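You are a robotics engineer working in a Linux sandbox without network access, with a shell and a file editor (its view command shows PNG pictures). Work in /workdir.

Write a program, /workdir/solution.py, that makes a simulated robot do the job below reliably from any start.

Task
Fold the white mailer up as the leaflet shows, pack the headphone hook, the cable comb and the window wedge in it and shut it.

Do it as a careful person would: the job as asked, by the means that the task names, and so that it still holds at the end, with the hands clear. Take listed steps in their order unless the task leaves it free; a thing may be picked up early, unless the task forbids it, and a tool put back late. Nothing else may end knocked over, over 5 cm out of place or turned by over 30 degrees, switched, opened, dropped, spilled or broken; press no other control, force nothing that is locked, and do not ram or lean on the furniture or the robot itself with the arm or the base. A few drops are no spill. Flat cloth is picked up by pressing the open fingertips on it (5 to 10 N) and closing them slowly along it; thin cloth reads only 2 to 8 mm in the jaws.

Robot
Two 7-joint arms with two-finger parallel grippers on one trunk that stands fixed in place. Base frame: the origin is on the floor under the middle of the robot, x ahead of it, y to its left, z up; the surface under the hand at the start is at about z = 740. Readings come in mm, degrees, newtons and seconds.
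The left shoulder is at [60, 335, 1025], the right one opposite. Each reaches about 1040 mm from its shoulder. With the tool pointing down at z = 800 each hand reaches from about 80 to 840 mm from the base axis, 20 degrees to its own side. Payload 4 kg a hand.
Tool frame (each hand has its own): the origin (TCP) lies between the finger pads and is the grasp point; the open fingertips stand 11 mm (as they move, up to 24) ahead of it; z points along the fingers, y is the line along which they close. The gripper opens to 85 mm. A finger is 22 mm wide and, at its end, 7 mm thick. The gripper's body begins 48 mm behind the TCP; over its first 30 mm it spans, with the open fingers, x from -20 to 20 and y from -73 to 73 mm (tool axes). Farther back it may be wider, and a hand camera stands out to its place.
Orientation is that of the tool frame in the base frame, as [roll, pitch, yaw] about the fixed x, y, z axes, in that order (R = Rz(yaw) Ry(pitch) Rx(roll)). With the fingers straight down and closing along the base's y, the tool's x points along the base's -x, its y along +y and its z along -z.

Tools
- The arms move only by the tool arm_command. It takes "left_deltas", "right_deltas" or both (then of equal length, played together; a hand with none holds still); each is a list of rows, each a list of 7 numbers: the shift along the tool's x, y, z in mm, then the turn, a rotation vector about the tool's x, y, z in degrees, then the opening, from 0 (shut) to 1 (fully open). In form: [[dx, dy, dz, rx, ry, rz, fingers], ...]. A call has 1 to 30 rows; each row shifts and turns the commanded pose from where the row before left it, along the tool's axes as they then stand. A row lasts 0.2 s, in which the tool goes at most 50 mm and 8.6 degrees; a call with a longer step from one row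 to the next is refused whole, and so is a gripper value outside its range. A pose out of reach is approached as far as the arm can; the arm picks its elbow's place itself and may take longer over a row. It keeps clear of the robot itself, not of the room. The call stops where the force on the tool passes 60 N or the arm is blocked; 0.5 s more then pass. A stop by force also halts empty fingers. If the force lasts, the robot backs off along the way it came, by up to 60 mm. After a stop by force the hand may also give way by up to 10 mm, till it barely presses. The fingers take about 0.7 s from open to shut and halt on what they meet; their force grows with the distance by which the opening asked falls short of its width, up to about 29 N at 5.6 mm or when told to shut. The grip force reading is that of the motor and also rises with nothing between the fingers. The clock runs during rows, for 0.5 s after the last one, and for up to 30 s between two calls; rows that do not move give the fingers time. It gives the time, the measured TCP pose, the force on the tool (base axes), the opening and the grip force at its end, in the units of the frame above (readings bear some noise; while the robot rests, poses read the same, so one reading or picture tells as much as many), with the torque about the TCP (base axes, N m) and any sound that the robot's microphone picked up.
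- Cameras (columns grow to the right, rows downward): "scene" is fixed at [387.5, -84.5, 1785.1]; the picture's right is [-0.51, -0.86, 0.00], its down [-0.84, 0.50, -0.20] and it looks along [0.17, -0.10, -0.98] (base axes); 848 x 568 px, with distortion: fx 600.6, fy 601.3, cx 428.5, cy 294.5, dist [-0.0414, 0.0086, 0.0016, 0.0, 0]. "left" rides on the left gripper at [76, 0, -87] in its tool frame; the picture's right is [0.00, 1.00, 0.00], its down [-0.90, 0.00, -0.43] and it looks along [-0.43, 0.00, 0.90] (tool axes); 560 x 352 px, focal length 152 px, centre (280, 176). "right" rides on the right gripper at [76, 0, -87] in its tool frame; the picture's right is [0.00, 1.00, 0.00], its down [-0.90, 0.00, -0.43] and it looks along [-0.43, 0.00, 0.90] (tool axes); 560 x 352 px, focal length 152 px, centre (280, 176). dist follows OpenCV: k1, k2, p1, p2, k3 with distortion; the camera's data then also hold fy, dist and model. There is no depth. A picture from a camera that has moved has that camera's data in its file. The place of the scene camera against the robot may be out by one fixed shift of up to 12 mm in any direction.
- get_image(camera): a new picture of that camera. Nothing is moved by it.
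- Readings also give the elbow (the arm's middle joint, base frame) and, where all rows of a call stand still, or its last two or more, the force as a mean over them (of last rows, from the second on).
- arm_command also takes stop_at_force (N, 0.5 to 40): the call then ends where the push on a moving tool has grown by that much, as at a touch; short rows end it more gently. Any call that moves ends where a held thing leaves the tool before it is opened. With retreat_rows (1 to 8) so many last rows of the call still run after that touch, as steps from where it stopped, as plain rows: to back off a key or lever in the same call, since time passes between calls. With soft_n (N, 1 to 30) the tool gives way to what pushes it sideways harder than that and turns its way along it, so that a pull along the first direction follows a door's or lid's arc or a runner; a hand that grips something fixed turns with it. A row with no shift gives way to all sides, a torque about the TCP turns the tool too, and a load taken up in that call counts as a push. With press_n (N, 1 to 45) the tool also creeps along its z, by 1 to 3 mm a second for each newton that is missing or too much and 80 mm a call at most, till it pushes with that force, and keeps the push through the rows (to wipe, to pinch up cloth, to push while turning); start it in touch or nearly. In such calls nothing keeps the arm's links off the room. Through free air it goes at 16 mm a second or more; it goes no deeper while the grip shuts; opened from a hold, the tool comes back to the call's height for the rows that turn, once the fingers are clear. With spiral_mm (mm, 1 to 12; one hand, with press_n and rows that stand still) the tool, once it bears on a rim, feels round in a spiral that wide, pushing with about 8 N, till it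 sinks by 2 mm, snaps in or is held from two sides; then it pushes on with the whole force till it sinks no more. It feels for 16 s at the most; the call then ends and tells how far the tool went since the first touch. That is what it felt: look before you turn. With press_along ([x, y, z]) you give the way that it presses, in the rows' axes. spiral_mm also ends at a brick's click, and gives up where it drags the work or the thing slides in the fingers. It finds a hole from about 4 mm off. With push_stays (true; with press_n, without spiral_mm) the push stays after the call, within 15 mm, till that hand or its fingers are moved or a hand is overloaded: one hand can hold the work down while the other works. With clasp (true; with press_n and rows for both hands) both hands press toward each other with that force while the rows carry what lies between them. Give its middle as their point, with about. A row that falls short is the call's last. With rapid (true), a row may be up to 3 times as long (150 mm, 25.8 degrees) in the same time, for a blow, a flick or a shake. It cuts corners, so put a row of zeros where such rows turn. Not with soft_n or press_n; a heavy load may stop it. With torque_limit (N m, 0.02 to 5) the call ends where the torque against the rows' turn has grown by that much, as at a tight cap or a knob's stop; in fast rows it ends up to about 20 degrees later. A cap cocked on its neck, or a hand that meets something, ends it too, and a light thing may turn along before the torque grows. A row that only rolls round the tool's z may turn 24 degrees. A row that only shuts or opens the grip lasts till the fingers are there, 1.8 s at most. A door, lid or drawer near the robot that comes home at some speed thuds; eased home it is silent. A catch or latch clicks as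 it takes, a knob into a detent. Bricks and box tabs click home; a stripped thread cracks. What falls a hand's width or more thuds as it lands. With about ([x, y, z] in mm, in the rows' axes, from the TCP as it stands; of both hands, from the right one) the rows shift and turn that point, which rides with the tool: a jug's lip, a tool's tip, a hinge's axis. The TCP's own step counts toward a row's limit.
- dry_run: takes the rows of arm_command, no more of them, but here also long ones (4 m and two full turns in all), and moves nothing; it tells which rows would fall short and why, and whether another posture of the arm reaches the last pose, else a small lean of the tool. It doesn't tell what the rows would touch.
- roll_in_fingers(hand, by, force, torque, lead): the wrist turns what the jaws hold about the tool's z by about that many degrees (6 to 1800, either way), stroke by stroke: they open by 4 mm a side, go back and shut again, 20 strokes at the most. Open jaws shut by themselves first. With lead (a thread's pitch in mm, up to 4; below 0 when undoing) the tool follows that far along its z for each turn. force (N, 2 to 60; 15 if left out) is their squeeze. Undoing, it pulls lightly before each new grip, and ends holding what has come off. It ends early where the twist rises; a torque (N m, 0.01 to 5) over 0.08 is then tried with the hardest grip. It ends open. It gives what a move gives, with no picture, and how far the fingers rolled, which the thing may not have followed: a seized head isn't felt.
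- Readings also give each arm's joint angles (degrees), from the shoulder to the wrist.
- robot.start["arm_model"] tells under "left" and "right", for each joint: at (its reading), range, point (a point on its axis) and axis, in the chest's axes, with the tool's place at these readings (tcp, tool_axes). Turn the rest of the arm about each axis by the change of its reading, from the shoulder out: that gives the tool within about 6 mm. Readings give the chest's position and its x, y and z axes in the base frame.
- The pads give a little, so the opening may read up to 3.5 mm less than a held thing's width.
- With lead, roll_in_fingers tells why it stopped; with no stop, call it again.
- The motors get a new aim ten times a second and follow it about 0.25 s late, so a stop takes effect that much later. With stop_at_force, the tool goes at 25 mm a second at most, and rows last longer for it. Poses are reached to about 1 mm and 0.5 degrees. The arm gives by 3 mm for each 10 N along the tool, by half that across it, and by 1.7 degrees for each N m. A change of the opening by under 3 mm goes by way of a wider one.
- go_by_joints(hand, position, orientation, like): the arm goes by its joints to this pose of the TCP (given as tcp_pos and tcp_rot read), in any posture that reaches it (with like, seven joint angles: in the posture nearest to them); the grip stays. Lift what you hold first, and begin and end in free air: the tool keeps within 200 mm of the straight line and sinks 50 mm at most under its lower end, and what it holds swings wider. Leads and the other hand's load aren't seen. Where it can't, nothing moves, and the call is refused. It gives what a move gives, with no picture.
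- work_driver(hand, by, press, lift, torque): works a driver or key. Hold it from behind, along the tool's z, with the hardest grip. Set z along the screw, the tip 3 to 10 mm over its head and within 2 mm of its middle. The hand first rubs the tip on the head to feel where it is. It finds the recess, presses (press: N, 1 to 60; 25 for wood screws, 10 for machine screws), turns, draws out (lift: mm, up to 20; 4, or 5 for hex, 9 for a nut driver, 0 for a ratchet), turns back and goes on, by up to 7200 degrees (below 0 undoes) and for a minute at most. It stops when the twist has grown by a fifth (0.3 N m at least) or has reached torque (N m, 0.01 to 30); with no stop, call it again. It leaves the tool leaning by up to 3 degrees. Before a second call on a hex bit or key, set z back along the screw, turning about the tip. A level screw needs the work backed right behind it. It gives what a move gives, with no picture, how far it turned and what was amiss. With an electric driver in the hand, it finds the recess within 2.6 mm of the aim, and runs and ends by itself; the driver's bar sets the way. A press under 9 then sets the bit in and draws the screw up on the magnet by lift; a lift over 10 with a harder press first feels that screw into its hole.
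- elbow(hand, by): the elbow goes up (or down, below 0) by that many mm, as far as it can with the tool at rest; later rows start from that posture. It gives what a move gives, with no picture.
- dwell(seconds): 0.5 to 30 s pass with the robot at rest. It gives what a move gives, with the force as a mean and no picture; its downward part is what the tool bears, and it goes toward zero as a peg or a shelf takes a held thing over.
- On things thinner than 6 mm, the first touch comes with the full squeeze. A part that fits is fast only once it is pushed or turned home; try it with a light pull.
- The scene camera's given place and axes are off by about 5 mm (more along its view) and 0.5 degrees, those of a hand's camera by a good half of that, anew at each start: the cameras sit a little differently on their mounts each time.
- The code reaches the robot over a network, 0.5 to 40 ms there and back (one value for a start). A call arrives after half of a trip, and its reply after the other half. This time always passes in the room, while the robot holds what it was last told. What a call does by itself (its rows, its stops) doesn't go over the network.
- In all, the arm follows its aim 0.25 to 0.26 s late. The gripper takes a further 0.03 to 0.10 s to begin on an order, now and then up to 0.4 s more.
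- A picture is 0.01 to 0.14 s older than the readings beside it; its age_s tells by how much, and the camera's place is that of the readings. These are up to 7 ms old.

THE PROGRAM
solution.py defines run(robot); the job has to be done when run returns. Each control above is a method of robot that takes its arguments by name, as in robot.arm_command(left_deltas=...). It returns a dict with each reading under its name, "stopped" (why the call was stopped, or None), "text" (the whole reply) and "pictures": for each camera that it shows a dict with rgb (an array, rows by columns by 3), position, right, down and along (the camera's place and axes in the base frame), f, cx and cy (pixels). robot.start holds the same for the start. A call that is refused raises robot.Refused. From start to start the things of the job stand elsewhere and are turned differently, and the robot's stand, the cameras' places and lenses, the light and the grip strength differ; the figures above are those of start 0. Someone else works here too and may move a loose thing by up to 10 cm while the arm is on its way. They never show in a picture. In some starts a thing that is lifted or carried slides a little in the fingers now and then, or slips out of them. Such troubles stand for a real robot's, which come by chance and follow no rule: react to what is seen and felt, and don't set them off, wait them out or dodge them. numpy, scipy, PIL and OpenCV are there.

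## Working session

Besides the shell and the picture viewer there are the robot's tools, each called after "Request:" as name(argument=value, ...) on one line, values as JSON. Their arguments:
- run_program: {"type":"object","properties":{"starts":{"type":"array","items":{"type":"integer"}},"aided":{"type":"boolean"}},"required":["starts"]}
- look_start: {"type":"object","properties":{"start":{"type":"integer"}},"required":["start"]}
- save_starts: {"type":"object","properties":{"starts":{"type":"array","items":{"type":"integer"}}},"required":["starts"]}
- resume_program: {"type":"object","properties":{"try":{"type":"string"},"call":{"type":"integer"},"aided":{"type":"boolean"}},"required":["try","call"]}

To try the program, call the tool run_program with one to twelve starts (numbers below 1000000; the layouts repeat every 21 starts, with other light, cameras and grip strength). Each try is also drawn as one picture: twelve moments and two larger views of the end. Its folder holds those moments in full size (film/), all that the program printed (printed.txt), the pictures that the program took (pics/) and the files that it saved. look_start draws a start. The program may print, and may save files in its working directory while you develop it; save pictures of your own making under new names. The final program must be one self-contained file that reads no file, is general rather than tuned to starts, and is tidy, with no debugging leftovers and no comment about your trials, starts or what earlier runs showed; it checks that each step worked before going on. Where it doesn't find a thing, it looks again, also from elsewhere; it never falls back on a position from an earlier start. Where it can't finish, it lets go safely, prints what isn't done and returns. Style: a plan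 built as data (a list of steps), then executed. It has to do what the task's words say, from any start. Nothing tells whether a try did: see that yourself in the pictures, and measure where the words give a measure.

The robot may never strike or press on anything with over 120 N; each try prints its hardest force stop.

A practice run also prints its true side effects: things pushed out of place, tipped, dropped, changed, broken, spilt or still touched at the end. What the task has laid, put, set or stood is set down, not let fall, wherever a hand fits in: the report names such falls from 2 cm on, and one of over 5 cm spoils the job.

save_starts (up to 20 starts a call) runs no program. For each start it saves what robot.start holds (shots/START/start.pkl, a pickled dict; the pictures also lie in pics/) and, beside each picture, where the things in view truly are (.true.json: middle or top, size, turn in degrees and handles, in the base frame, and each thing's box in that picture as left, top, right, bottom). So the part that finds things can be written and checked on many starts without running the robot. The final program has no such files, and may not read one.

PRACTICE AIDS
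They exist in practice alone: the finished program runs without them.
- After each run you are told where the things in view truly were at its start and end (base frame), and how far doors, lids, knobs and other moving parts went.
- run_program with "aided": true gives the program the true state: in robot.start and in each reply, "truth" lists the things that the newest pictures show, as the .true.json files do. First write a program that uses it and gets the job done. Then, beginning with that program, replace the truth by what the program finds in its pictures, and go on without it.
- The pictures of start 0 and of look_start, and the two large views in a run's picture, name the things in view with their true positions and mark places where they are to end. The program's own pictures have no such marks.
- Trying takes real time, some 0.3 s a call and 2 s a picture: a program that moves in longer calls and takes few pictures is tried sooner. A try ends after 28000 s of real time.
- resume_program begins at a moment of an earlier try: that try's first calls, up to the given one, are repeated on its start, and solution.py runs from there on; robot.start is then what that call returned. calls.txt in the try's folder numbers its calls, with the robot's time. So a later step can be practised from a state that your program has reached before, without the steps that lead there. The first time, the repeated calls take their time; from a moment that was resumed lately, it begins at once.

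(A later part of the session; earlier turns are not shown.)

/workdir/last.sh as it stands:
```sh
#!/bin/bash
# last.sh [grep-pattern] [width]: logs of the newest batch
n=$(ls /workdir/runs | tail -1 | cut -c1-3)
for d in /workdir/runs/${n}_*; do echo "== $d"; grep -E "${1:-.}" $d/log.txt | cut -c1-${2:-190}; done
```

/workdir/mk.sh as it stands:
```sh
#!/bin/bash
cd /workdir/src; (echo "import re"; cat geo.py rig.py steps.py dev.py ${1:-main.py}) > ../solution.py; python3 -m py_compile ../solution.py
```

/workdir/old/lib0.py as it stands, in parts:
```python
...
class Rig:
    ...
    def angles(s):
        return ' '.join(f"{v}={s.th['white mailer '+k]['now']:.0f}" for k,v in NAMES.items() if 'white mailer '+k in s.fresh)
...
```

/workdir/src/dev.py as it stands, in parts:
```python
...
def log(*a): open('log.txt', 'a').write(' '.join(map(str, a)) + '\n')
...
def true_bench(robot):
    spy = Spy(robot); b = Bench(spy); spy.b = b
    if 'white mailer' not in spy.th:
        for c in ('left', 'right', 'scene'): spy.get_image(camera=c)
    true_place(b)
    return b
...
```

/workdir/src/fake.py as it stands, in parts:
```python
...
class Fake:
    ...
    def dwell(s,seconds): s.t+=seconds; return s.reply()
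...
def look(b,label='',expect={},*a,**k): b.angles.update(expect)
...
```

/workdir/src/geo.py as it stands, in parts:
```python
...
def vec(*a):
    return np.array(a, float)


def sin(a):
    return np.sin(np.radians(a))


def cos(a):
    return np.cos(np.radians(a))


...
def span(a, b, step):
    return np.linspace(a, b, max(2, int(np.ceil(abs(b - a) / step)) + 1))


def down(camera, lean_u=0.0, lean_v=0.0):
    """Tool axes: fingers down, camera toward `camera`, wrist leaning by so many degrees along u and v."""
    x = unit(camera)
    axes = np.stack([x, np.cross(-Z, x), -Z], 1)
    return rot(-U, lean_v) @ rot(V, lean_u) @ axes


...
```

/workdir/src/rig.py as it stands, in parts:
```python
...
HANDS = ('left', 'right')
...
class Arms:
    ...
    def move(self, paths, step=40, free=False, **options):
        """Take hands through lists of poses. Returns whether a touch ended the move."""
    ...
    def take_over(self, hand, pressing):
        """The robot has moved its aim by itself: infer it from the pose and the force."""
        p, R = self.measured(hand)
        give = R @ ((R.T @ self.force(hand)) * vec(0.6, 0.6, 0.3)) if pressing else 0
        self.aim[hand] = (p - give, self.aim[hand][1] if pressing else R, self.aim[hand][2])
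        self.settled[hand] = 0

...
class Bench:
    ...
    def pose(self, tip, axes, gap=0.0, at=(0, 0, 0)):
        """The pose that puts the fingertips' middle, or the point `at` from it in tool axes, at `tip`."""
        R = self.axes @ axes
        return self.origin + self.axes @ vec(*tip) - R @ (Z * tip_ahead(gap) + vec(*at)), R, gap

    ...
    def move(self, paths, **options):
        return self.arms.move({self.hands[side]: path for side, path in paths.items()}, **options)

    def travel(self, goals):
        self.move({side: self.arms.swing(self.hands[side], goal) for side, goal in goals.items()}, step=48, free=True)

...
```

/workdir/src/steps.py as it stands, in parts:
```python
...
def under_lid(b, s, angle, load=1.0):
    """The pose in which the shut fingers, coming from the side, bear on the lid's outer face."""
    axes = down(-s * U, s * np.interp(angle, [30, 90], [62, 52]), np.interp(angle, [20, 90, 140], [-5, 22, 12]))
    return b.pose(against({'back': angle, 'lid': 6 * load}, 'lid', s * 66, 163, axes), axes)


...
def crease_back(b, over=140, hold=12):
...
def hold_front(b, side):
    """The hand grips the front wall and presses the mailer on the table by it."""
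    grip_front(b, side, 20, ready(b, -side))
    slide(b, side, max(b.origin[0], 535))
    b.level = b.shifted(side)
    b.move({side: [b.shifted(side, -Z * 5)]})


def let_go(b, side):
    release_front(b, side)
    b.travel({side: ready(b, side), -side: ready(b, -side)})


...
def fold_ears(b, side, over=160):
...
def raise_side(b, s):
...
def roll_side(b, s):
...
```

View /workdir/start0/pics/000_scene.png

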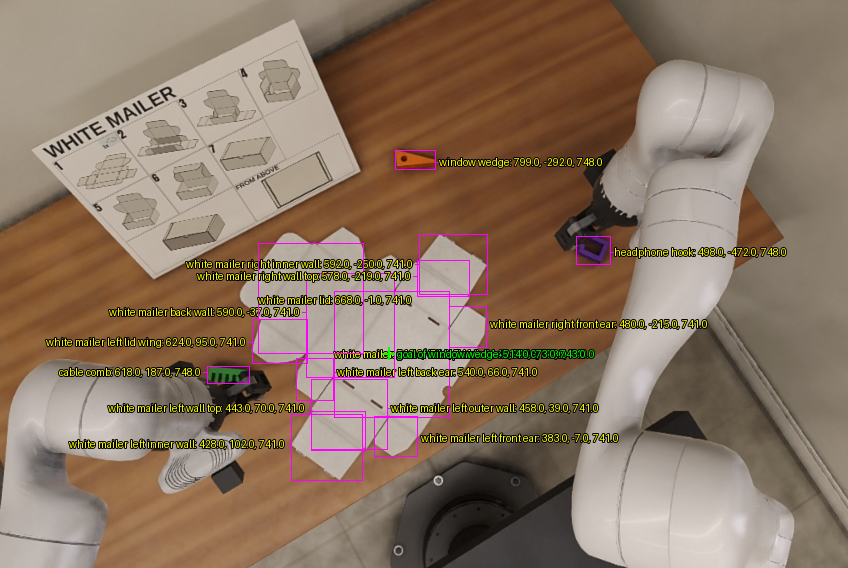

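```bash
cd /workdir; sed -n 1,80p runs/027_start14/log.txt | cut -c1-200; cat tmp/show.py; cat src/m2.py; ls tmp
```

```text
1 lift_front t=6 |+ [ 40.6 29.2 108.3] e[ 0.5 -0.7 -1.6] F[-0.5 0.1 -0.5] g0 |- [ -71.9 -117.5 110.6] e[-1.9 -2.5 0.6] F[0.5 0.2 0.6] g0
2 lift_front t=8 |+ [-28.5 17.1 13.6] e[-0.5 -0.9 -0.4] F[ 0.9 0.4 -0.8] g0 |- [ -28.3 -113.6 10.5] e[-0.3 2.4 -0.7] F[ 0.6 -0.1 -0.3] g0
3 lift_front t=9 |+ [-29.4 18.4 3. ] e[ -1. 0.5 -10.9] F[ 6.7 -8.5 27.7] g0
4 lift_front t=11 |+ [-29.5 18.5 3. ] e[0.8 4.3 8.8] F[ 3.2 3.7 25.2] g0
5 lift_front t=12 |- [ -28.1 -116.1 3.2] e[ 0. -0.9 8.2] F[-0.6 1.3 0.6] g0 stopped in row 5 (
6 lift_front t=14 |- [ -26.5 -138.6 -0. ] e[ 1.5 1.4 -0.2] F[-0.2 -0.6 -0.1] g0
7 lift_front t=17 |- [ -25.9 -123.1 -1.5] e[ 2.3 5.6 -1.7] F[ -1.1 -18. 3.9] g0
8 lift_front t=19 |- [ -25.7 -119.9 19.8] e[ -0.5 -11.8 0.1] F[ -0.8 -16.2 -0.1] g0
10 LOOK lifting F=20 | [581.0, -22.0, 741.0] -93.0 0  ? (36s)
11 lift_front t=21 |- [-25.9 -98.6 49.2] e[-0.7 -5.5 5.3] F[ -0.7 -10.4 7.1] g0
13 LOOK lifting F=53 | [581.0, -22.0, 741.0] -93.0 0  ? (44s)
14 lift_front t=22 |- [ -26.6 -148.2 38.1] e[-1.1 -2.2 -0.9] F[-0.1 -0.7 -0.5] g0
15 lift_front t=23 |+ [-28.3 32.1 4.7] e[ -0.3 -7.8 -15.3] F[-0.2 -0.3 0.3] g0
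17 LOOK front lifted F=22 | [578.0, -22.0, 741.0] -93.0 0  ? (51s)
18 crease_front t=24 |+ [-28.4 39.6 14.6] e[-0.4 -0.3 0.6] F[-0.1 0.3 1.4] g0 |- [ -27.5 -135.4 7.9] e[0.5 0.9 1.2] F[-0.3 -0.1 -0.1] g0
19 crease_front t=26 |+ [-29.1 40.7 3.3] e[ -0.6 0.6 -11. ] F[ 5.4 -6.5 23.6] g0
20 crease_front t=30 |- [-28.4 -30.4 30.1] e[-0.3 -0.1 4.1] F[-1.8 -4.6 6.1] g0
21 crease_front t=36 |+ [-30.2 43.4 3. ] e[-0.5 -1.5 7.2] F[ 3.5 -3.7 23.3] g0 |- [-28.6 -29.9 29.7] e[-0.5 0.3 3.7] F[-1.7 -3.8 5.9] g0
23 LOOK front over F=138 feL=-6 feR=-6 | [581.0, -21.0, 741.0] -93.0 0  ? (77s)
24 crease_front t=38 |- [-29.2 -90.2 43.4] e[-1.2 -0.1 0.6] F[-0.3 -0.3 0.4] g0
25 crease_front t=40 |+ [29.8 29.8 84.1] e[ 1.3 -4.7 -11.6] F[ 0.4 -0.6 -0.4] g0 |- [-149.5 -99.4 123.2] e[-1.6 0.8 0.4] F[-0.7 -0. -0.1] g0
27 LOOK front done F=81 | [580.0, -22.0, 742.0] -93.0 0  ? (85s)
28 grip_front t=43 |+ [ 41.2 -63.4 101.4] e[-0.9 0.3 1.4] F[-0.4 -0.2 -0.3] g45 |- [-215.1 -74.7 169.4] e[-0.1 0.3 -0.6] F[-0.6 0.7 -0.4] g0
29 grip_front t=44 |+ [ 41.7 -62.8 25.4] e[-0.2 0.9 -0.6] F[-0.2 0.1 1.1] g45
30 grip_front t=46 |+ [ 41.9 -57.3 25.7] e[-0. -0.9 -0.1] F[0.7 0.7 0.2] g3
31 slide t=48 |+ [ 38.3 -68. 25.8] e[-0.2 -1.4 -0. ] F[-0.3 0.1 -0.2] g3
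33 LOOK slid F=90 | [567.0, -16.0, 742.0] -90.0 0  ? (102s)
34 lift_back t=51 |- [-200.9 128.8 109. ] e[-0.9 -1.1 -1. ] F[-0.8 0.2 0.4] g0
35 lift_back t=52 |+ [ 56. -57.4 62.4] e[ 1.1 -1.9 1. ] F[-0.9 0.5 0. ] g3 |- [-175.9 158.2 69. ] e[-0.9 -1.8 -0.9] F[ 0.1 -0.9 -0.3] g0
37 LOOK tilted F=88 oR=3 tR=8 iR=7 | [566.0, -25.0, 790.0] -90.0 18  ? (121s)
38 lift_back t=54 |- [-65.5 165.4 17.7] e[0.5 0.4 0.7] F[-0.3 0.5 -0.9] g0
39 lift_back t=55 |+ [ 49.2 -56.9 47.8] e[ 1.1 -1.4 -0.3] F[ 0.5 -0.3 0.1] g3
40 release_fron t=56 |+ [ 50.2 -56.7 126. ] e[ 0.8 -1.2 -1.2] F[-0.1 -0.6 0.5] g36
42 LOOK on finger F=80 wL=2 | [571.0, -23.0, 759.0] -92.0 15  ? (134s)
43 lift_back t=58 |+ [29.6 3.5 41.6] e[-0.4 -1.4 1.6] F[ 0.4 -0.2 0.3] g0
44 lift_back t=59 |+ [29.9 6.7 14.8] e[-0.1 1.6 4.7] F[0.5 1.5 6.3] g0
45 lift_back t=61 |+ [30.1 7.5 6.3] e[ 0.1 2.3 -3.8] F[ 3.8 -2.8 22.9] g0
47 LOOK held F=73 B=16 L=4 wL=34 | [574.0, -24.0, 741.0] -93.0 0  ? (143s)
48 lift_back t=63 |- [-65.7 76.1 109.9] e[0.2 2.1 2.1] F[-0.6 0.9 -0.1] g0
50 LOOK back up F=72 B=90 L=4 wL=23 | [574.0, -26.0, 741.0] -94.0 0  ? (153s)
51 lift_back t=65 |- [-66.7 159.8 41.8] e[-0.7 0.4 0.7] F[-0.3 0.5 -1.3] g0
52 lift_back t=66 |+ [60.1 -5.1 94.8] e[-0.1 -2.5 -3.9] F[ 0.4 1. -0.3] g0
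54 LOOK back lifted F=72 B=42 wL=17 | [572.0, -28.0, 742.0] -94.0 0  ? (162s)
55 crease_back t=68 |+ [179.4 0.1 19.2] e[-0.5 0.2 0.2] F[-0.4 -0.2 0.4] g85
56 crease_back t=70 |+ [179.5 0.4 9.1] e[ -0.4 0.3 -10.2] F[ 2.1 -3.9 26.7] g86
57 crease_back t=73 |- [-65.5 -20.9 77.1] e[0.4 1. 1.6] F[0.2 1.1 1.7] g0
58 crease_back t=86 |+ [177.6 -0.1 9.2] e[-4.9 -2.7 10.9] F[ 1. -3.8 25.9] g86 |- [-65.7 -21. 77.5] e[0.2 1. 2. ] F[0.2 1.4 0.2] g0
60 LOOK back over L=5 wL=11 | [563.0, -28.0, 742.0] -92.0 0  ?F,B (198s)
61 crease_back t=88 |- [-66.7 114. 95. ] e[-0.7 0.9 0.7] F[-0.5 -0. 0.3] g0
62 crease_back t=92 |+ [212.2 -77. 168.9] e[-2.9 -1.9 -1. ] F[-0.2 0.7 -0.2] g0 |- [-217.2 -73.6 171.1] e[-2.2 1.5 1.1] F[ 0.3 -0.1 0.2] g0
64 LOOK back done wL=11 | [563.0, -28.0, 742.0] -92.0 0  ?F,B (209s)
65 grip_front t=94 |+ [215.5 -76.3 169.9] e[ 0.6 -1.2 -0.1] F[ 0.5 0.1 -0.7] g0 |- [-40.7 -68. 99.6] e[ 1.5 2. -0.4] F[-1. 0.4 -0.1] g45
66 grip_front t=95 |- [-40.7 -68.9 24.5] e[ 1.3 1.1 -1.5] F[0.4 0.1 0.5] g45
67 grip_front t=97 |- [-42. -55.7 25.9] e[-0.1 0.7 0. ] F[ 0.1 -0.3 -0.2] g3
68 slide t=99 |- [-52.8 -56.8 26.5] e[0.1 1.4 0.6] F[-0.8 0.1 0.2] g3
70 LOOK slid F=89 B=73 wL=11 | [565.0, -14.0, 742.0] -90.0 1  ? (223s)
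71 hold_front t=100 |- [-40.5 -56.7 25.1] e[0.4 1.5 4.1] F[-0.8 -1.2 6.6] g3
72 fold_ears t=102 |+ [128.3 93.5 15. ] e[-3.3 0.1 -0.5] F[-0.4 -0.8 0.1] g0
73 fold_ears t=106 |+ [58.4 40.9 28. ] e[ 0.8 -0. 0.9] F[-0.1 -0.4 1.1] g0
74 fold_ears t=109 |+ [58.4 40.9 28.3] e[ 0.8 -0. 1.2] F[-0.1 -0.9 -0.4] g0 |- [-40.5 -56.5 24.9] e[0.4 1.7 3.9] F[-0.9 -0.8 5.9] g3
76 LOOK back ear over F=90 B=67 beR=154 | [565.0, -14.0, 741.0] -90.0 0  ?wL (248s)
77 fold_ears t=110 |+ [104.6 28.2 32. ] e[1. 0.7 0.9] F[-0.9 -0.6 0.8] g0
78 fold_ears t=111 |+ [150.5 27.3 68.5] e[ 1.9 -0.3 2.4] F[ 0.6 -1.6 -0.2] g0
79 fold_ears t=113 |+ [132.1 -84.7 23.1] e[ 0.3 -0.8 -0.2] F[-0.1 0.8 -0.9] g0
80 fold_ears t=117 |+ [ 57.7 -30.7 24.8] e[-1.1 0.5 0.9] F[ 1.2 -0.1 -0.5] g0
81 fold_ears t=120 |+ [ 58.1 -30.9 24.7] e[-0.7 0.3 0.8] F[ 0. 0.6 -0.2] g0 |- [-40.8 -56.5 24.7] e[0.1 1.7 3.7] F[-0.9 -0.1 7.9] g3
83 LOOK front ear over F=90 B=67 feR=160 beR=86 | [565.0, -14.0, 741.0] -90.0 0  ?wL (276s)
84 fold_ears t=121 |+ [103.7 -20.1 24.5] e[0.4 0.6 0.4] F[-1. 0.6 0.8] g0
85 fold_ears t=122 |+ [149. -19.4 59.9] e[0.7 1.3 0.8] F[ 0.4 -0.6 0. ] g0
86 fold_ears t=123 |+ [167.5 -19.8 129. ] e[-1.1 0.5 -0.3] F[ 0.4 0.6 -0.2] g0
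88 LOOK ears done F=90 B=67 feR=90 beR=86 | [565.0, -14.0, 741.0] -90.0 0  ?wL (286s)
89 release_fron t=124 |- [-67.3 -57.3 95. ] e[-2.1 1. -0.8] F[-0.1 0.3 1.2] g36
90 let_go t=126 |+ [213.8 -76. 169.6] e[-1.2 -1. -0.4] F[-0.5 0.6 -0.2] g0 |- [-214.1 -74.7 168.2] e[ 1. 0.3 -1.7] F[0.4 0.2 0. ] g0
91 grip_front t=128 |+ [ 41.4 -56.7 101.6] e[-0.6 0.2 1.4] F[ 1.3 -0.1 0.8] g46 |- [-215.4 -75.2 170.2] e[-0.3 -0.2 0.3] F[ 0.7 -0.6 -0.3] g0
92 grip_front t=129 |+ [ 42.4 -54.6 25.6] e[ 0.4 2.3 -0.6] F[ 0.7 -0.3 0. ] g46
93 grip_front t=131 |+ [ 42.2 -56.3 27.6] e[ 0.2 -0. 1.7] F[ 0.6 -0. -0.3] g3
95 LOOK slid F=89 B=67 feR=90 beR=86 | [565.0, -14.0, 742.0] -90.0 1  ?wL (302s)
96 hold_front t=132 |+ [ 42.4 -55.9 26.1] e[0.4 0.3 5.2] F[ 0.4 -0.4 6.5] g3
97 fold_ears t=135 |- [-132.3 97.2 13.2] e[-0.9 0.1 1.3] F[0.2 0.5 0.4] g0
98 fold_ears t=138 |- [-57. 43.7 29. ] e[ 0.4 -0.7 0.6] F[-0.8 -0.4 0.2] g0
import sys,pickle,cv2,numpy as np
# show.py run n1 n2 ... -> tmp/o.png
rows=[]
for n in sys.argv[2:]:
    d=pickle.load(open(f'/workdir/runs/{sys.argv[1]}/look{int(n):03d}.pkl','rb'))
    im=np.hstack([cv2.resize(d['pics'][c]['rgb'],(560,352)) for c in d['pics']])[...,::-1].copy()
    cv2.putText(im,f"{n} {d['label']}",(5,20),0,.6,(0,255,255),2); rows.append(im)
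w=max(r.shape[1] for r in rows)
cv2.imwrite('/workdir/tmp/o.png',np.vstack([np.pad(r,((0,0),(0,w-r.shape[1]),(0,0))) for r in rows]))


def run(robot):
    b = true_bench(robot)
    try:
        b.arms.take_over('right', True); b.arms.take_over('left', True)
        def show(a):
            r = b.robot.get_image(camera='right'); R = b.axes.T @ b.arms.measured('left')[1]
            log('   a', a, b.robot.th['white mailer']['centre'], 'holder', b.force(-1), b.tip(-1), 'z', np.degrees(R[:2, 2]), b.arms.reply['left_torque'], b.arms.gap('left'))
        show(0)
        b.push(1, [b.shifted(1, V * min(3 * row, 12)) for row in range(1, 7)], 8, V); show(8)
        for P in (11, 14, 16, 18, 20, 22, 24):
            b.push(1, [b.shifted(1)] * 5, P, V, push_stays=True); show(P)
    except Exception:
        log(traceback.format_exc()[-300:])
a.png
all0.png
all1.png
blank0.png
blank_mean.npy
blank_mean.png
lay.py
leaf0.png
o.png
rect.png
rect.py
show.py
```

```bash
cd /workdir; cat > src/m2.py <<'EOF'


def run(robot):
    b = true_bench(robot)
    try:
        for h in HANDS: b.arms.take_over(h, False)
        b.pusher = -1; b.angles.update(front=72, back=42)
        crease_back(b, 158, 12)
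        b.look('back?', {}, ('scene',))
        hold_front(b, -1)
        fold_ears(b, 1)
        let_go(b, -1)
        hold_front(b, 1)
        fold_ears(b, -1)
        raise_side(b, -1)
        let_go(b, 1)
        hold_front(b, -1)
        raise_side(b, 1)
        roll_side(b, 1)
        b.look('end', {}, ('left', 'right', 'scene'))
    except Exception:
        log(traceback.format_exc()[-400:])
EOF
./mk.sh m2.py
```

```text
(no output)
```

Request:
resume_program(try="027_start14", call=54, aided=true)

```text
start 14: the program ran to its end; ended at 217 s after 119 calls; force stops 0; side effects: od mailer front is still touched; picture: runs/028_start14/film.png
truly, at the start (base frame, mm): white mailer middle [574.0, -22.0, 741.0], turned -93.0 degrees; headphone hook middle [887.0, -226.0, 748.0], turned 110.0 degrees; white mailer inside top [578.0, -23.0, 743.0], turned -93.0 degrees; cable comb middle [852.0, 176.0, 748.0], turned -141.0 degrees; window wedge middle [709.0, -256.0, 748.0], turned -105.0 degrees; white mailer right inner wall middle [564.0, -216.0, 741.0], turned to 0.0 degrees (shut 90.0, open 0.0); white mailer right wall top middle [566.0, -182.0, 741.0], turned to 0.0 degrees (shut 90.0, open 0.0); white mailer left inner wall middle [585.0, 171.0, 741.0], turned to 0.0 degrees (shut 90.0, open 0.0); white mailer left wall top middle [583.0, 137.0, 741.0], turned to 0.0 degrees (shut 90.0, open 0.0); white mailer left front ear middle [494.0, 97.0, 741.0], turned to -0.0 degrees (shut 90.0, open 0.0); white mailer left outer wall middle [581.0, 102.0, 741.0], turned to -0.0 degrees (shut 90.0, open 0.0); white mailer right outer wall middle [567.0, -147.0, 741.0], turned to -0.0 degrees (shut 90.0, open 0.0); white mailer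 right front ear middle [481.0, -132.0, 741.0], turned to -0.0 degrees (shut 90.0, open 0.0); white mailer right back ear middle [655.0, -142.0, 741.0], turned to 0.0 degrees (shut 90.0, open 0.0); white mailer left back ear middle [667.0, 88.0, 741.0], turned to 0.0 degrees (shut 90.0, open 0.0); white mailer front wall middle [487.0, -18.0, 741.0], turned to -0.0 degrees (shut 90.0, open 0.0)
truly, at the end (base frame, mm): white mailer middle [565.0, -14.0, 741.0], turned -90.0 degrees; headphone hook middle [887.0, -226.0, 748.0], turned 110.0 degrees; white mailer inside top [569.0, -14.0, 743.0], turned -90.0 degrees; cable comb middle [852.0, 176.0, 748.0], turned -141.0 degrees; window wedge middle [709.0, -256.0, 748.0], turned -105.0 degrees; white mailer left front ear middle [534.0, 76.0, 772.0], turned to 89.8 degrees (shut 90.0, open 0.0); white mailer front wall middle [509.0, -14.0, 773.0], turned to 89.7 degrees (shut 90.0, open 0.0); white mailer left outer wall middle [566.0, 101.0, 765.0], turned to 46.7 degrees (shut 90.0, open 0.0); white mailer left wall top middle [566.0, 125.0, 790.0], turned to 1.2 degrees (shut 90.0, open 0.0); white mailer left back ear middle [611.0, 78.0, 779.0], turned to 84.9 degrees (shut 90.0, open 0.0); white mailer left inner wall middle [566.0, 147.0, 816.0], turned to 1.2 degrees (shut 90.0, open 0.0); white mailer back wall middle [634.0, -15.0, 771.0], turned to 66.7 degrees (shut 90.0, open 0.0); white mailer right front ear middle [533.0, -104.0, 772.0], turned to 89.1 degrees (shut 90.0, open 0.0); white mailer left lid wing middle [641.0, 77.0, 858.0], turned to 65.6 degrees (shut 90.0, open 0.0); white mailer right inner wall middle [565.0, -124.0, 816.0], turned to 60.3 degrees (shut 90.0, open 0.0); white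 mailer lid middle [661.0, -15.0, 853.0], turned to 8.6 degrees (shut 90.0, open 0.0)
truly, parts that move: white mailer right inner wall turns from 90 (shut) to 0 (open) degrees: 0 at the start, 0 to 108.2 on the way, 60.3 at the end; white mailer right wall top turns from 90 (shut) to 0 (open) degrees: 0 at the start, -0.7 to 62.9 on the way, 29.8 at the end; white mailer left inner wall turns from 90 (shut) to 0 (open) degrees: 0 at the start, 0 to 12.6 on the way, 1.2 at the end; white mailer left wall top turns from 90 (shut) to 0 (open) degrees: 0 at the start, 0 to 14.5 on the way, 1.2 at the end; white mailer left front ear turns from 90 (shut) to 0 (open) degrees: -0 at the start, -6.5 to 160.4 on the way, 89.8 at the end; white mailer left outer wall turns from 90 (shut) to 0 (open) degrees: -0 at the start, -0.1 to 90.4 on the way, 46.7 at the end; white mailer right outer wall turns from 90 (shut) to 0 (open) degrees: -0 at the start, -0 to 90.4 on the way, 89.1 at the end; white mailer right front ear turns from 90 (shut) to 0 (open) degrees: -0 at the start, -6.5 to 159.7 on the way, 89.1 at the end
```

```bash
cd /workdir; ./last.sh 'LOOK|crease_back|roll_side|Error' 200
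```

```text
== /workdir/runs/028_start14
1 crease_back t=68 |+ [179.2 -0.5 19.4] e[-0.8 -0.4 0.4] F[ 0.8 0.3 -0.8] g85
2 crease_back t=70 |+ [179.4 0.2 9.2] e[ 0.1 0.6 -10.4] F[ 3.5 -6.2 26.8] g86
3 crease_back t=74 |- [-65.4 -35. 55.9] e[0.4 5.7 8.6] F[ 1.3 7.8 10.6] g0
4 crease_back t=86 |+ [177.6 -0.4 9.4] e[-4.1 -4.2 10.9] F[-0.4 -2.9 23.2] g86 |- [-65. -39.1 51.5] e[0.9 1.9 4.2] F[1. 4. 5.6] g0
6 LOOK back over L=22 beL=-26 wL=2 beR=-26 | [562.0, -29.0, 741.0] -92.0 0  ?F,B (54s)
7 crease_back t=88 |- [-66.8 113.6 95.8] e[-0.9 0.4 1.5] F[-0.1 -0.2 0.8] g0
8 crease_back t=92 |+ [213.2 -80. 168. ] e[-1.9 -5.2 -2. ] F[-0.5 -0. -0.1] g0 |- [-216.4 -75.2 170.2] e[-1.3 -0.3 0.2] F[-0.4 -0.2 0.2] g0
10 LOOK back done beL=-11 wL=4 | [562.0, -29.0, 742.0] -92.0 0  ?F,B (69s)
11 LOOK back? beL=-11 wL=4 | [562.0, -29.0, 742.0] -92.0 0  ?F,B (71s)
17 LOOK slid F=90 B=84 L=12 beL=-11 wL=4 | [563.0, -14.0, 742.0] -90.0 0  ? (91s)
23 LOOK back ear over F=90 B=78 L=10 beR=148 wR=67 | [565.0, -10.0, 742.0] -89.0 0  ?beL (120s)
30 LOOK front ear over F=90 B=78 feR=159 beR=83 wR=52 | [563.0, -12.0, 741.0] -90.0 0  ?L,beL (156s)
35 LOOK ears done F=90 B=78 L=10 beL=-11 feR=89 wR=52 | [564.0, -12.0, 741.0] -90.0 0  ?beR (166s)
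42 LOOK slid F=90 B=78 L=10 feR=89 beR=83 wR=52 | [564.0, -13.0, 742.0] -90.0 0  ?beL (180s)
48 LOOK back ear over F=90 B=73 L=9 beL=152 wL=73 feR=89 beR=83 | [565.0, -14.0, 741.0] -91.0 0  ?wR (204s)
55 LOOK front ear over F=90 B=74 feL=160 beL=85 wL=48 feR=89 beR=83 | [565.0, -13.0, 741.0] -90.0 0  ?L,wR (228s)
60 LOOK ears done F=90 B=74 feL=90 wL=48 feR=89 beR=83 wR=52 | [565.0, -13.0, 741.0] -90.0 0  ?L,beL (238s)
65 LOOK raised F=90 B=74 feL=90 feR=89 beR=83 oR=8 tR=2 wR=52 | [564.0, -15.0, 762.0] -90.0 10  ?L,beL,wL (251s)
71 LOOK side up F=90 feL=90 beL=91 oL=90 tL=14 iL=13 wL=118 feR=89 beR=83 | [565.0, -13.0, 742.0] -91.0 0  ?B,L,wR (270s)
75 LOOK side done F=90 B=68 L=9 feL=90 feR=89 beR=83 wR=52 | [565.0, -13.0, 741.0] -90.0 0  ?beL,oL,wL (281s)
82 LOOK slid F=90 B=69 L=9 feL=90 beL=85 oL=48 wL=66 feR=89 beR=83 | [565.0, -12.0, 742.0] -90.0 0  ?wR (293s)
88 LOOK raised F=88 B=70 feL=90 beL=85 oL=47 wL=66 feR=89 | [565.0, -10.0, 761.0] -90.0 11  ?L,beR,wR (304s)
94 LOOK side up F=90 feL=90 beL=85 oL=47 feR=90 beR=91 oR=90 tR=15 iR=13 wR=116 | [566.0, -11.0, 742.0] -89.0 0  ?B,L,wL (325s)
98 LOOK side done F=90 B=67 L=8 feL=90 beL=85 oL=47 wL=66 feR=89 | [566.0, -11.0, 741.0] -89.0 0  ?beR,oR,wR (338s)
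99 roll_side t=203 |+ [253.7 0.4 93.8] e[ 0.3 0.5 -0.5] F[-0.3 0.3 -0.6] g72
100 roll_side t=204 |+ [212.1 -1.7 48.3] e[-1.4 -1.7 -0.9] F[-0.2 -0.2 1. ] g72
101 roll_side t=208 |+ [67.7 0.8 53.8] e[0.2 0.8 2.2] F[-0.9 -0.1 3.3] g68
103 LOOK flat on top F=90 B=65 feL=90 oL=47 feR=90 beR=99 oR=90 tR=63 iR=24 wR=65 | [566.0, -12.0, 741.0] -90.0 0  ?L,beL,wL (353s)
104 roll_side t=210 |+ [73.9 2. 29.2] e[-1.1 1.9 5. ] F[-0.3 -0.8 7.6] g44
106 LOOK half down F=90 B=64 feL=90 oL=47 feR=89 beR=90 oR=89 tR=37 iR=97 wR=64 | [566.0, -12.0, 741.0] -90.0 0  ?L,beL,wL (360s)
107 roll_side t=212 |+ [78.7 2. 30.8] e[-11. 1.8 12.4] F[-11.1 -1.1 17.7] g40
109 LOOK down F=90 B=64 feL=90 oL=47 feR=90 beR=89 oR=89 tR=31 iR=107 wR=64 | [566.0, -14.0, 741.0] -90.0 0  ?L,beL,wL (368s)
110 roll_side t=213 |+ [78.7 2. 30.9] e[-11. 1.8 12.5] F[-11.3 -2. 15.8] g40
112 LOOK squeezed F=90 B=64 feL=90 oL=47 feR=90 beR=89 oR=89 tR=31 iR=108 wR=64 | [566.0, -14.0, 741.0] -90.0 0  ?L,beL,wL (372s)
113 roll_side t=214 |+ [78. 2.1 31.8] e[-11.4 1.9 13.3] F[-0.4 -2.2 3.9] g40
114 roll_side t=217 |+ [217.3 -76.4 171.2] e[ 2.3 -1.6 1.2] F[0.5 1.3 0.9] g0
116 LOOK rolled F=90 B=67 L=9 feL=90 beL=85 oL=47 wL=66 feR=89 iR=60 | [565.0, -14.0, 741.0] -90.0 0  ?beR,oR,tR,wR (381s)
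119 LOOK end F=90 B=67 L=9 feL=90 beL=85 oL=47 wL=66 feR=89 iR=60 | [565.0, -14.0, 741.0] -90.0 0  ?beR,oR,tR,wR (384s)
```

```bash
cd /workdir; python3 tmp/show.py 028_start14 17 23 71 103
```

```text
(no output)
```

View /workdir/tmp/o.png

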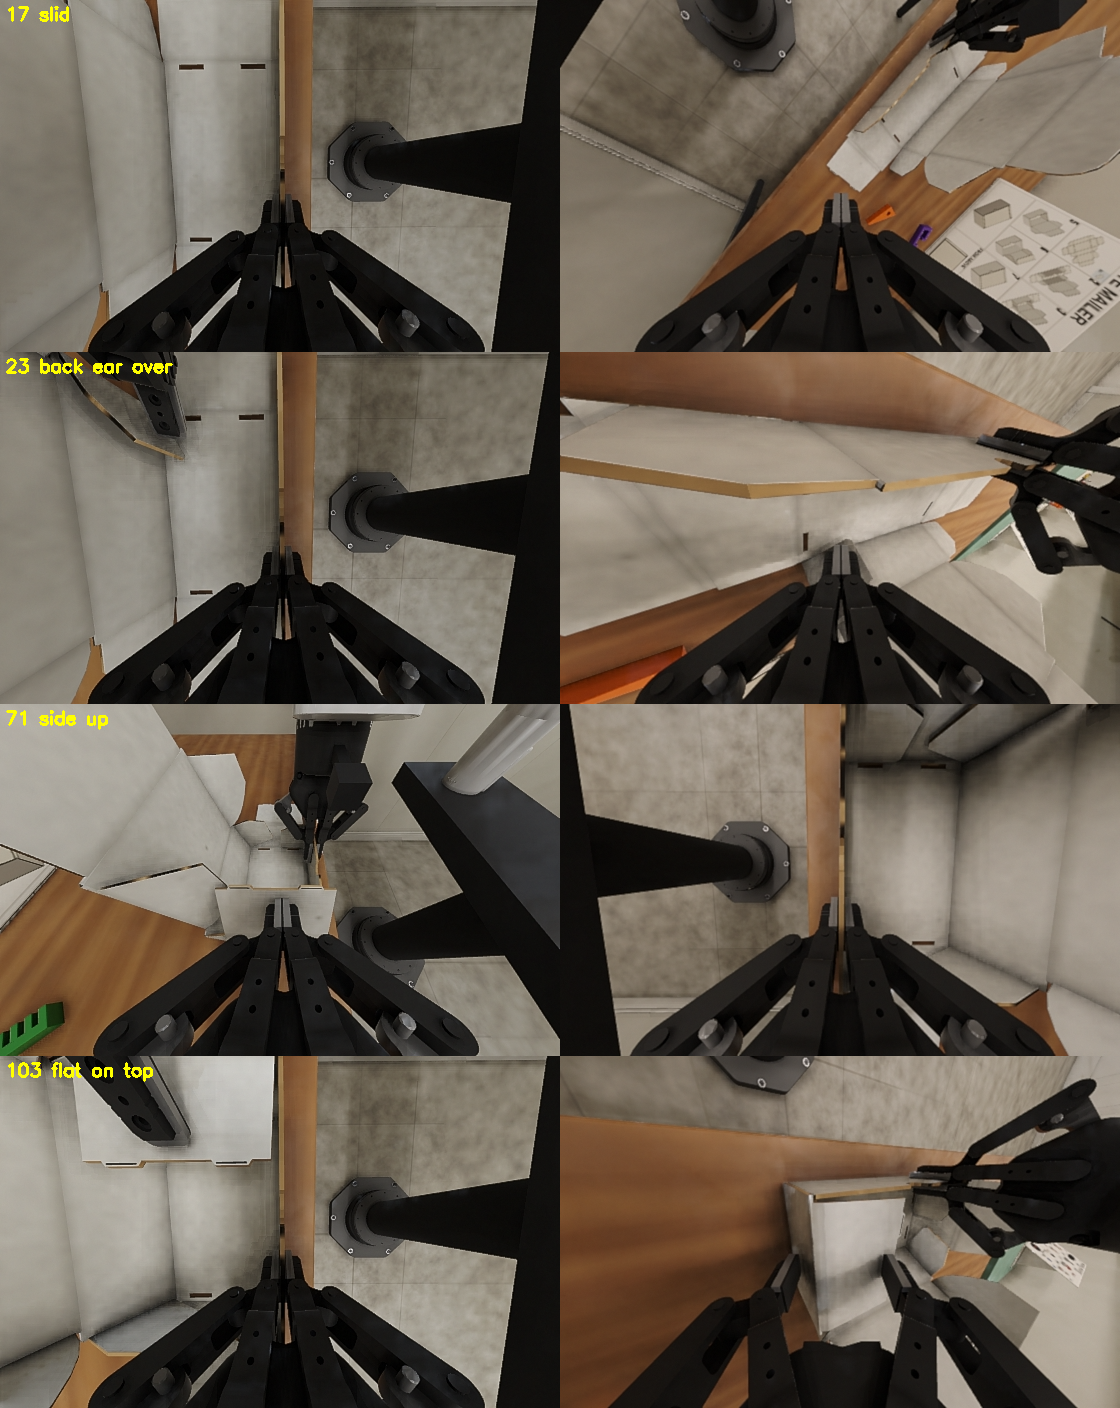

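```bash
cd /workdir
cat > src/m2.py <<'EOF'


def run(robot):
    b = true_bench(robot)
    try:
        b.arms.take_over('right', False); b.arms.take_over('left', True)
        def see(label):
            b.robot.dwell(seconds=1)
            b.robot.get_image(camera='left'); t = b.robot.th
            log('SEE', label, 'B', t['white mailer back wall']['now'], 'L', t['white mailer lid']['now'], 'wR', t.get('white mailer right lid wing', {}).get('now'))
        see('start')
        ax = down(-V, 25, -28)
        def inner(a):
            return b.pose(vec(62, 56.4 + 48 * cos(a) - 1.5 - 9.7, 48 * sin(a) - 4), ax)
        b.move({1: [b.pose((80, 10, 120), ax), inner(100)]}, free=True)
        for a in (80, 76, 71, 64):
            b.move({1: [inner(a)]}, step=5); see(f'out {a}')
            b.move({1: [inner(100)]}, step=8); see('released')
        b.move({1: [b.pose((80, 10, 120), ax), b.pose((200, 10, 140), ax)]}, free=True)
        first = under_lid(b, 1, 55, 0)
        b.travel({1: (first[0] + b.axes @ vec(130, 0, 30), *first[1:])})
        b.move({1: [first]}, free=True)
        for a, hold in ((85, 0), (93, 0), (93, 25), (105, 0), (115, 0)):
            b.move({1: [under_lid(b, 1, x, 0.5) for x in span(60, a, 8)]})
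            if hold: b.robot.dwell(seconds=hold)
            see(f'in {a} {hold}')
            b.move({1: [under_lid(b, 1, x, 0) for x in span(a, 60, 10)]}); see('released')
        b.robot.dwell(seconds=30); see('later')
    except Exception:
        log(traceback.format_exc()[-400:])
EOF
./mk.sh m2.py
```

```text
(no output)
```

Request:
resume_program(try="028_start14", call=18, aided=true)

```text
start 14: the program ran to its end; ended at 61 s after 29 calls; force stops 0; side effects: none; picture: runs/029_start14/film.png
truly, at the start (base frame, mm): white mailer middle [574.0, -22.0, 741.0], turned -93.0 degrees; headphone hook middle [887.0, -226.0, 748.0], turned 110.0 degrees; white mailer inside top [578.0, -23.0, 743.0], turned -93.0 degrees; cable comb middle [852.0, 176.0, 748.0], turned -141.0 degrees; window wedge middle [709.0, -256.0, 748.0], turned -105.0 degrees; white mailer right inner wall middle [564.0, -216.0, 741.0], turned to 0.0 degrees (shut 90.0, open 0.0); white mailer right wall top middle [566.0, -182.0, 741.0], turned to 0.0 degrees (shut 90.0, open 0.0); white mailer left inner wall middle [585.0, 171.0, 741.0], turned to 0.0 degrees (shut 90.0, open 0.0); white mailer left wall top middle [583.0, 137.0, 741.0], turned to 0.0 degrees (shut 90.0, open 0.0); white mailer left front ear middle [494.0, 97.0, 741.0], turned to -0.0 degrees (shut 90.0, open 0.0); white mailer left outer wall middle [581.0, 102.0, 741.0], turned to -0.0 degrees (shut 90.0, open 0.0); white mailer right outer wall middle [567.0, -147.0, 741.0], turned to -0.0 degrees (shut 90.0, open 0.0); white mailer right front ear middle [481.0, -132.0, 741.0], turned to -0.0 degrees (shut 90.0, open 0.0); white mailer right back ear middle [655.0, -142.0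, 741.0], turned to 0.0 degrees (shut 90.0, open 0.0); white mailer left back ear middle [667.0, 88.0, 741.0], turned to 0.0 degrees (shut 90.0, open 0.0); white mailer front wall middle [487.0, -18.0, 741.0], turned to -0.0 degrees (shut 90.0, open 0.0)
truly, at the end (base frame, mm): white mailer middle [578.0, -22.0, 741.0], turned -93.0 degrees; headphone hook middle [887.0, -226.0, 748.0], turned 110.0 degrees; white mailer inside top [582.0, -23.0, 743.0], turned -93.0 degrees; cable comb middle [852.0, 176.0, 748.0], turned -141.0 degrees; window wedge middle [709.0, -256.0, 748.0], turned -105.0 degrees; white mailer front wall middle [493.0, -19.0, 753.0], turned to 22.4 degrees (shut 90.0, open 0.0); white mailer left front ear middle [499.0, 96.0, 753.0], turned to 0.2 degrees (shut 90.0, open 0.0); white mailer right inner wall middle [570.0, -216.0, 742.0], turned to -0.0 degrees (shut 90.0, open 0.0); white mailer right front ear middle [489.0, -133.0, 753.0], turned to 0.1 degrees (shut 90.0, open 0.0); white mailer right wall top middle [571.0, -182.0, 742.0], turned to -0.1 degrees (shut 90.0, open 0.0); white mailer right back ear middle [660.0, -141.0, 742.0], turned to 0.0 degrees (shut 90.0, open 0.0); white mailer left outer wall middle [584.0, 102.0, 742.0], turned to 0.2 degrees (shut 90.0, open 0.0); white mailer right outer wall middle [573.0, -147.0, 742.0], turned to 0.0 degrees (shut 90.0, open 0.0); white mailer left wall top middle [585.0, 137.0, 742.0], turned to 0.0 degrees (shut 90.0, open 0.0); white mailer right lid wing middle [748.0, -135.0, 742.0], turned to -0.0 degrees (shut 90.0, open 0.0); white mailer left inner wall middle [587.0, 172.0, 742.0], turned to 0.0 degrees (shut 90.0, open 0.0)
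truly, parts that move: white mailer right inner wall turns from 90 (shut) to 0 (open) degrees: 0 at the start, 0 to 0 on the way, -0 at the end; white mailer right wall top turns from 90 (shut) to 0 (open) degrees: 0 at the start, -0.1 to 0 on the way, -0.1 at the end; white mailer left inner wall turns from 90 (shut) to 0 (open) degrees: 0 at the start, 0 to 0 on the way, 0 at the end; white mailer left wall top turns from 90 (shut) to 0 (open) degrees: 0 at the start, 0 to 0 on the way, 0 at the end; white mailer left front ear turns from 90 (shut) to 0 (open) degrees: -0 at the start, -0 to 0.2 on the way, 0.2 at the end; white mailer left outer wall turns from 90 (shut) to 0 (open) degrees: -0 at the start, -0 to 0.5 on the way, 0.2 at the end; white mailer right outer wall turns from 90 (shut) to 0 (open) degrees: -0 at the start, -0 to 0.3 on the way, 0 at the end; white mailer right front ear turns from 90 (shut) to 0 (open) degrees: -0 at the start, -0 to 0.1 on the way, 0.1 at the end
```

```bash
cd /workdir; ./last.sh 'SEE|Error|see t' 170 | awk '/see t/{f=$0; sub(/\|-.*/,"",f); sub(/.*\|\+/,"",f); next}{print $0, f}'
```

```text
== /workdir/runs/029_start14 
SEE start B 0.0 L -0.0 wR None  [-28.4 39.9 15.4] e[-0.1 -0.1 1.1] F[ 0.8 -0.5 0.4] g0 
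SEE out 80 B 0.0 L -0.0 wR -0.0  [61.7 53.4 43.5] e[-0.3 -0.2 0.2] F[-0.7 -0.1 1.4] g0 
SEE released B 0.0 L -0.0 wR -0.0  [62.4 37.9 43.5] e[0.4 1. 0.2] F[-0.3 -0.1 0.6] g0 
SEE out 76 B 0.0 L -0.0 wR -0.0  [62.6 57.3 42.1] e[ 0.6 0.5 -0.6] F[-0.4 0.5 -0.3] g0 
SEE released B 0.0 L -0.0 wR -0.0  [63.5 37.8 42.8] e[ 1.5 0.8 -0.5] F[ 0.1 -0.5 0.2] g0 
SEE out 71 B 0.0 L -0.0 wR -0.0  [63.6 60.4 41.7] e[ 1.5 -0.5 0.2] F[ 0. -0.7 -0.1] g0 
SEE released B 0.0 L -0.0 wR -0.0  [63.5 37.2 43.5] e[1.5 0.2 0.2] F[ 0. -0.7 0.1] g0 
SEE out 64 B 0.0 L -0.0 wR -0.0  [63. 65.7 38.7] e[ 1. -0.6 -0.5] F[1. 0.2 0.8] g0 
SEE released B 0.0 L -0.0 wR -0.0  [63.5 36.9 43.3] e[ 1.5 -0.1 -0. ] F[0.1 0.5 0. ] g0 
```

```bash
cd /workdir; sed -n 68,76p runs/028_start14/calls.txt | cut -c1-120
```

```text
68 97.2 s arm_command
69 99.3 s arm_command
70 99.3 s get_image
71 99.4 s get_image
72 100.1 s arm_command
73 102.3 s arm_command
74 105.8 s arm_command
75 108.3 s dwell
76 108.4 s get_image
```

Request:
resume_program(try="028_start14", call=72, aided=true)

```text
start 14: the program ran to its end; ended at 225 s after 64 calls; force stops 0; side effects: od mailer front is still touched; picture: runs/030_start14/film.png
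truly, at the start (base frame, mm): white mailer middle [574.0, -22.0, 741.0], turned -93.0 degrees; headphone hook middle [887.0, -226.0, 748.0], turned 110.0 degrees; white mailer inside top [578.0, -23.0, 743.0], turned -93.0 degrees; cable comb middle [852.0, 176.0, 748.0], turned -141.0 degrees; window wedge middle [709.0, -256.0, 748.0], turned -105.0 degrees; white mailer right inner wall middle [564.0, -216.0, 741.0], turned to 0.0 degrees (shut 90.0, open 0.0); white mailer right wall top middle [566.0, -182.0, 741.0], turned to 0.0 degrees (shut 90.0, open 0.0); white mailer left inner wall middle [585.0, 171.0, 741.0], turned to 0.0 degrees (shut 90.0, open 0.0); white mailer left wall top middle [583.0, 137.0, 741.0], turned to 0.0 degrees (shut 90.0, open 0.0); white mailer left front ear middle [494.0, 97.0, 741.0], turned to -0.0 degrees (shut 90.0, open 0.0); white mailer left outer wall middle [581.0, 102.0, 741.0], turned to -0.0 degrees (shut 90.0, open 0.0); white mailer right outer wall middle [567.0, -147.0, 741.0], turned to -0.0 degrees (shut 90.0, open 0.0); white mailer right front ear middle [481.0, -132.0, 741.0], turned to -0.0 degrees (shut 90.0, open 0.0); white mailer right back ear middle [655.0, -142.0, 741.0], turned to 0.0 degrees (shut 90.0, open 0.0); white mailer left back ear middle [667.0, 88.0, 741.0], turned to 0.0 degrees (shut 90.0, open 0.0); white mailer front wall middle [487.0, -18.0, 741.0], turned to -0.0 degrees (shut 90.0, open 0.0)
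truly, at the end (base frame, mm): white mailer middle [563.0, -15.0, 741.0], turned -90.0 degrees; headphone hook middle [887.0, -226.0, 748.0], turned 110.0 degrees; white mailer inside top [567.0, -15.0, 743.0], turned -90.0 degrees; cable comb middle [852.0, 176.0, 748.0], turned -141.0 degrees; window wedge middle [709.0, -256.0, 748.0], turned -105.0 degrees; white mailer front wall middle [506.0, -15.0, 773.0], turned to 89.7 degrees (shut 90.0, open 0.0); white mailer right lid wing middle [618.0, -120.0, 860.0], turned to 1.4 degrees (shut 90.0, open 0.0); white mailer right back ear middle [625.0, -129.0, 771.0], turned to -10.4 degrees (shut 90.0, open 0.0); white mailer left outer wall middle [563.0, 110.0, 742.0], turned to 0.0 degrees (shut 90.0, open 0.0); white mailer lid middle [619.0, -15.0, 859.0], turned to 5.9 degrees (shut 90.0, open 0.0); white mailer back wall middle [621.0, -15.0, 773.0], turned to 87.5 degrees (shut 90.0, open 0.0); white mailer left wall top middle [563.0, 145.0, 742.0], turned to 0.0 degrees (shut 90.0, open 0.0); white mailer left back ear middle [625.0, 100.0, 771.0], turned to -10.3 degrees (shut 90.0, open 0.0); white mailer left lid wing middle [617.0, 90.0, 860.0], turned to 4.5 degrees (shut 90.0, open 0.0); white mailer left inner wall middle [563.0, 180.0, 742.0], turned to 0.0 degrees (shut 90.0, open 0.0); white mailer tuck flap middle [614.0, -15.0, 942.0], turned to -1.3 degrees (shut 90.0, open 0.0)
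truly, parts that move: white mailer right inner wall turns from 90 (shut) to 0 (open) degrees: 0 at the start, 0 to 0.9 on the way, 0.6 at the end; white mailer right wall top turns from 90 (shut) to 0 (open) degrees: 0 at the start, -0.7 to 1 on the way, -0.7 at the end; white mailer left inner wall turns from 90 (shut) to 0 (open) degrees: 0 at the start, 0 to 0.1 on the way, 0 at the end; white mailer left wall top turns from 90 (shut) to 0 (open) degrees: 0 at the start, 0 to 0.1 on the way, 0 at the end; white mailer left front ear turns from 90 (shut) to 0 (open) degrees: -0 at the start, -1 to -0 on the way, -0.8 at the end; white mailer left outer wall turns from 90 (shut) to 0 (open) degrees: -0 at the start, -0 to 0.2 on the way, 0 at the end; white mailer right outer wall turns from 90 (shut) to 0 (open) degrees: -0 at the start, -0 to 0.5 on the way, 0.1 at the end; white mailer right front ear turns from 90 (shut) to 0 (open) degrees: -0 at the start, -0.8 to -0 on the way, -0.7 at the end
```

```bash
cd /workdir; ./last.sh 'SEE|Error|see t' 170 | awk '/see t/{f=$0; sub(/\|-.*/,"",f); sub(/.*\|\+/,"",f); next}{print $0, f}'
```

```text
== /workdir/runs/030_start14 
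SEE start B 84.0 L 11.6 wR None  [226.2 -83.4 169.7] e[ 0.1 -0. 0. ] F[0. 0.4 0.3] g0 
SEE out 80 B 77.5 L 11.3 wR 0.9  [62.8 53.7 42.8] e[ 0.8 0.2 -0.4] F[-0.7 -0.4 0.5] g0 
SEE released B 77.5 L 11.3 wR 0.9  [63.3 37.8 42.7] e[ 1.3 0.9 -0.5] F[-0.3 0.4 0.1] g0 
SEE out 76 B 74.0 L 11.3 wR 0.9  [64.7 56.9 43. ] e[2.7 0.1 0.4] F[-0.2 -0.5 0.6] g0 
SEE released B 74.0 L 11.3 wR 0.9  [62.4 37.4 43.9] e[0.4 0.5 0.7] F[ 0.5 0.5 -0.2] g0 
SEE out 71 B 68.4 L 11.2 wR 0.9  [62.4 61.7 41.9] e[0.4 0.9 0.5] F[-0.4 -0.4 -0.5] g0 
SEE released B 68.4 L 11.2 wR 0.9  [63.4 38.6 43.9] e[1.4 1.7 0.7] F[-0.9 0.3 0. ] g0 
SEE out 64 B 62.4 L 11.1 wR 0.9  [62.9 66.3 39.1] e[ 0.9 0.1 -0. ] F[ 0.2 -0.6 1.4] g0 
SEE released B 65.9 L 11.1 wR 0.9  [62.8 36.7 43. ] e[ 0.8 -0.2 -0.2] F[-0.4 -0.4 0. ] g0 
SEE in 85 0 B 88.7 L 11.2 wR 1.5  [ 67.6 74.2 107.6] e[ 1.6 -0.9 0.1] F[0. 0.1 0.1] g0 
SEE released B 88.5 L 11.2 wR 1.5  [ 67.8 132.5 80.2] e[ 1.8 0.2 -0.5] F[-0.6 0.2 0.1] g0 
SEE in 93 0 B 93.1 L 11.2 wR 1.5  [ 68.2 58.4 109.7] e[ 2.2 -0.3 0.8] F[ 0.1 -0.1 -0.1] g0 
SEE released B 88.5 L 11.2 wR 1.5  [ 67. 132.4 80.4] e[ 1. 0.1 -0.3] F[ 0.2 -0.4 -0.3] g0 
SEE in 93 25 B 93.1 L 11.2 wR 1.5  [ 67.4 58.8 109.4] e[1.4 0.1 0.5] F[-0.2 -0.4 0. ] g0 
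SEE released B 88.6 L 11.2 wR 1.5  [ 66.1 132.3 82. ] e[0.1 0. 1.3] F[0.2 0.2 0.3] g0 
SEE in 105 0 B 100.9 L 9.8 wR 4.4  [ 67. 37.2 108.5] e[1. 0.4 1.4] F[-1.3 0.5 0. ] g0 
SEE released B 88.3 L 9.8 wR 1.5  [ 66.5 132.5 80.8] e[0.5 0.2 0.1] F[ 0.5 0.3 -0.4] g0 
SEE in 115 0 B 111.6 L -2.3 wR 7.4  [ 70.4 22.8 104.6] e[4.4 3.6 2.4] F[0.8 4.4 2.6] g0 
SEE released B 87.6 L 5.9 wR 1.5  [ 68.3 131.8 80.5] e[ 2.3 -0.4 -0.2] F[-0. -0.6 -0.5] g0 
SEE later B 87.5 L 5.9 wR 1.4  [ 68.3 131.8 80.5] e[ 2.3 -0.4 -0.2] F[ 0.3 -0.1 0.2] g0 
```

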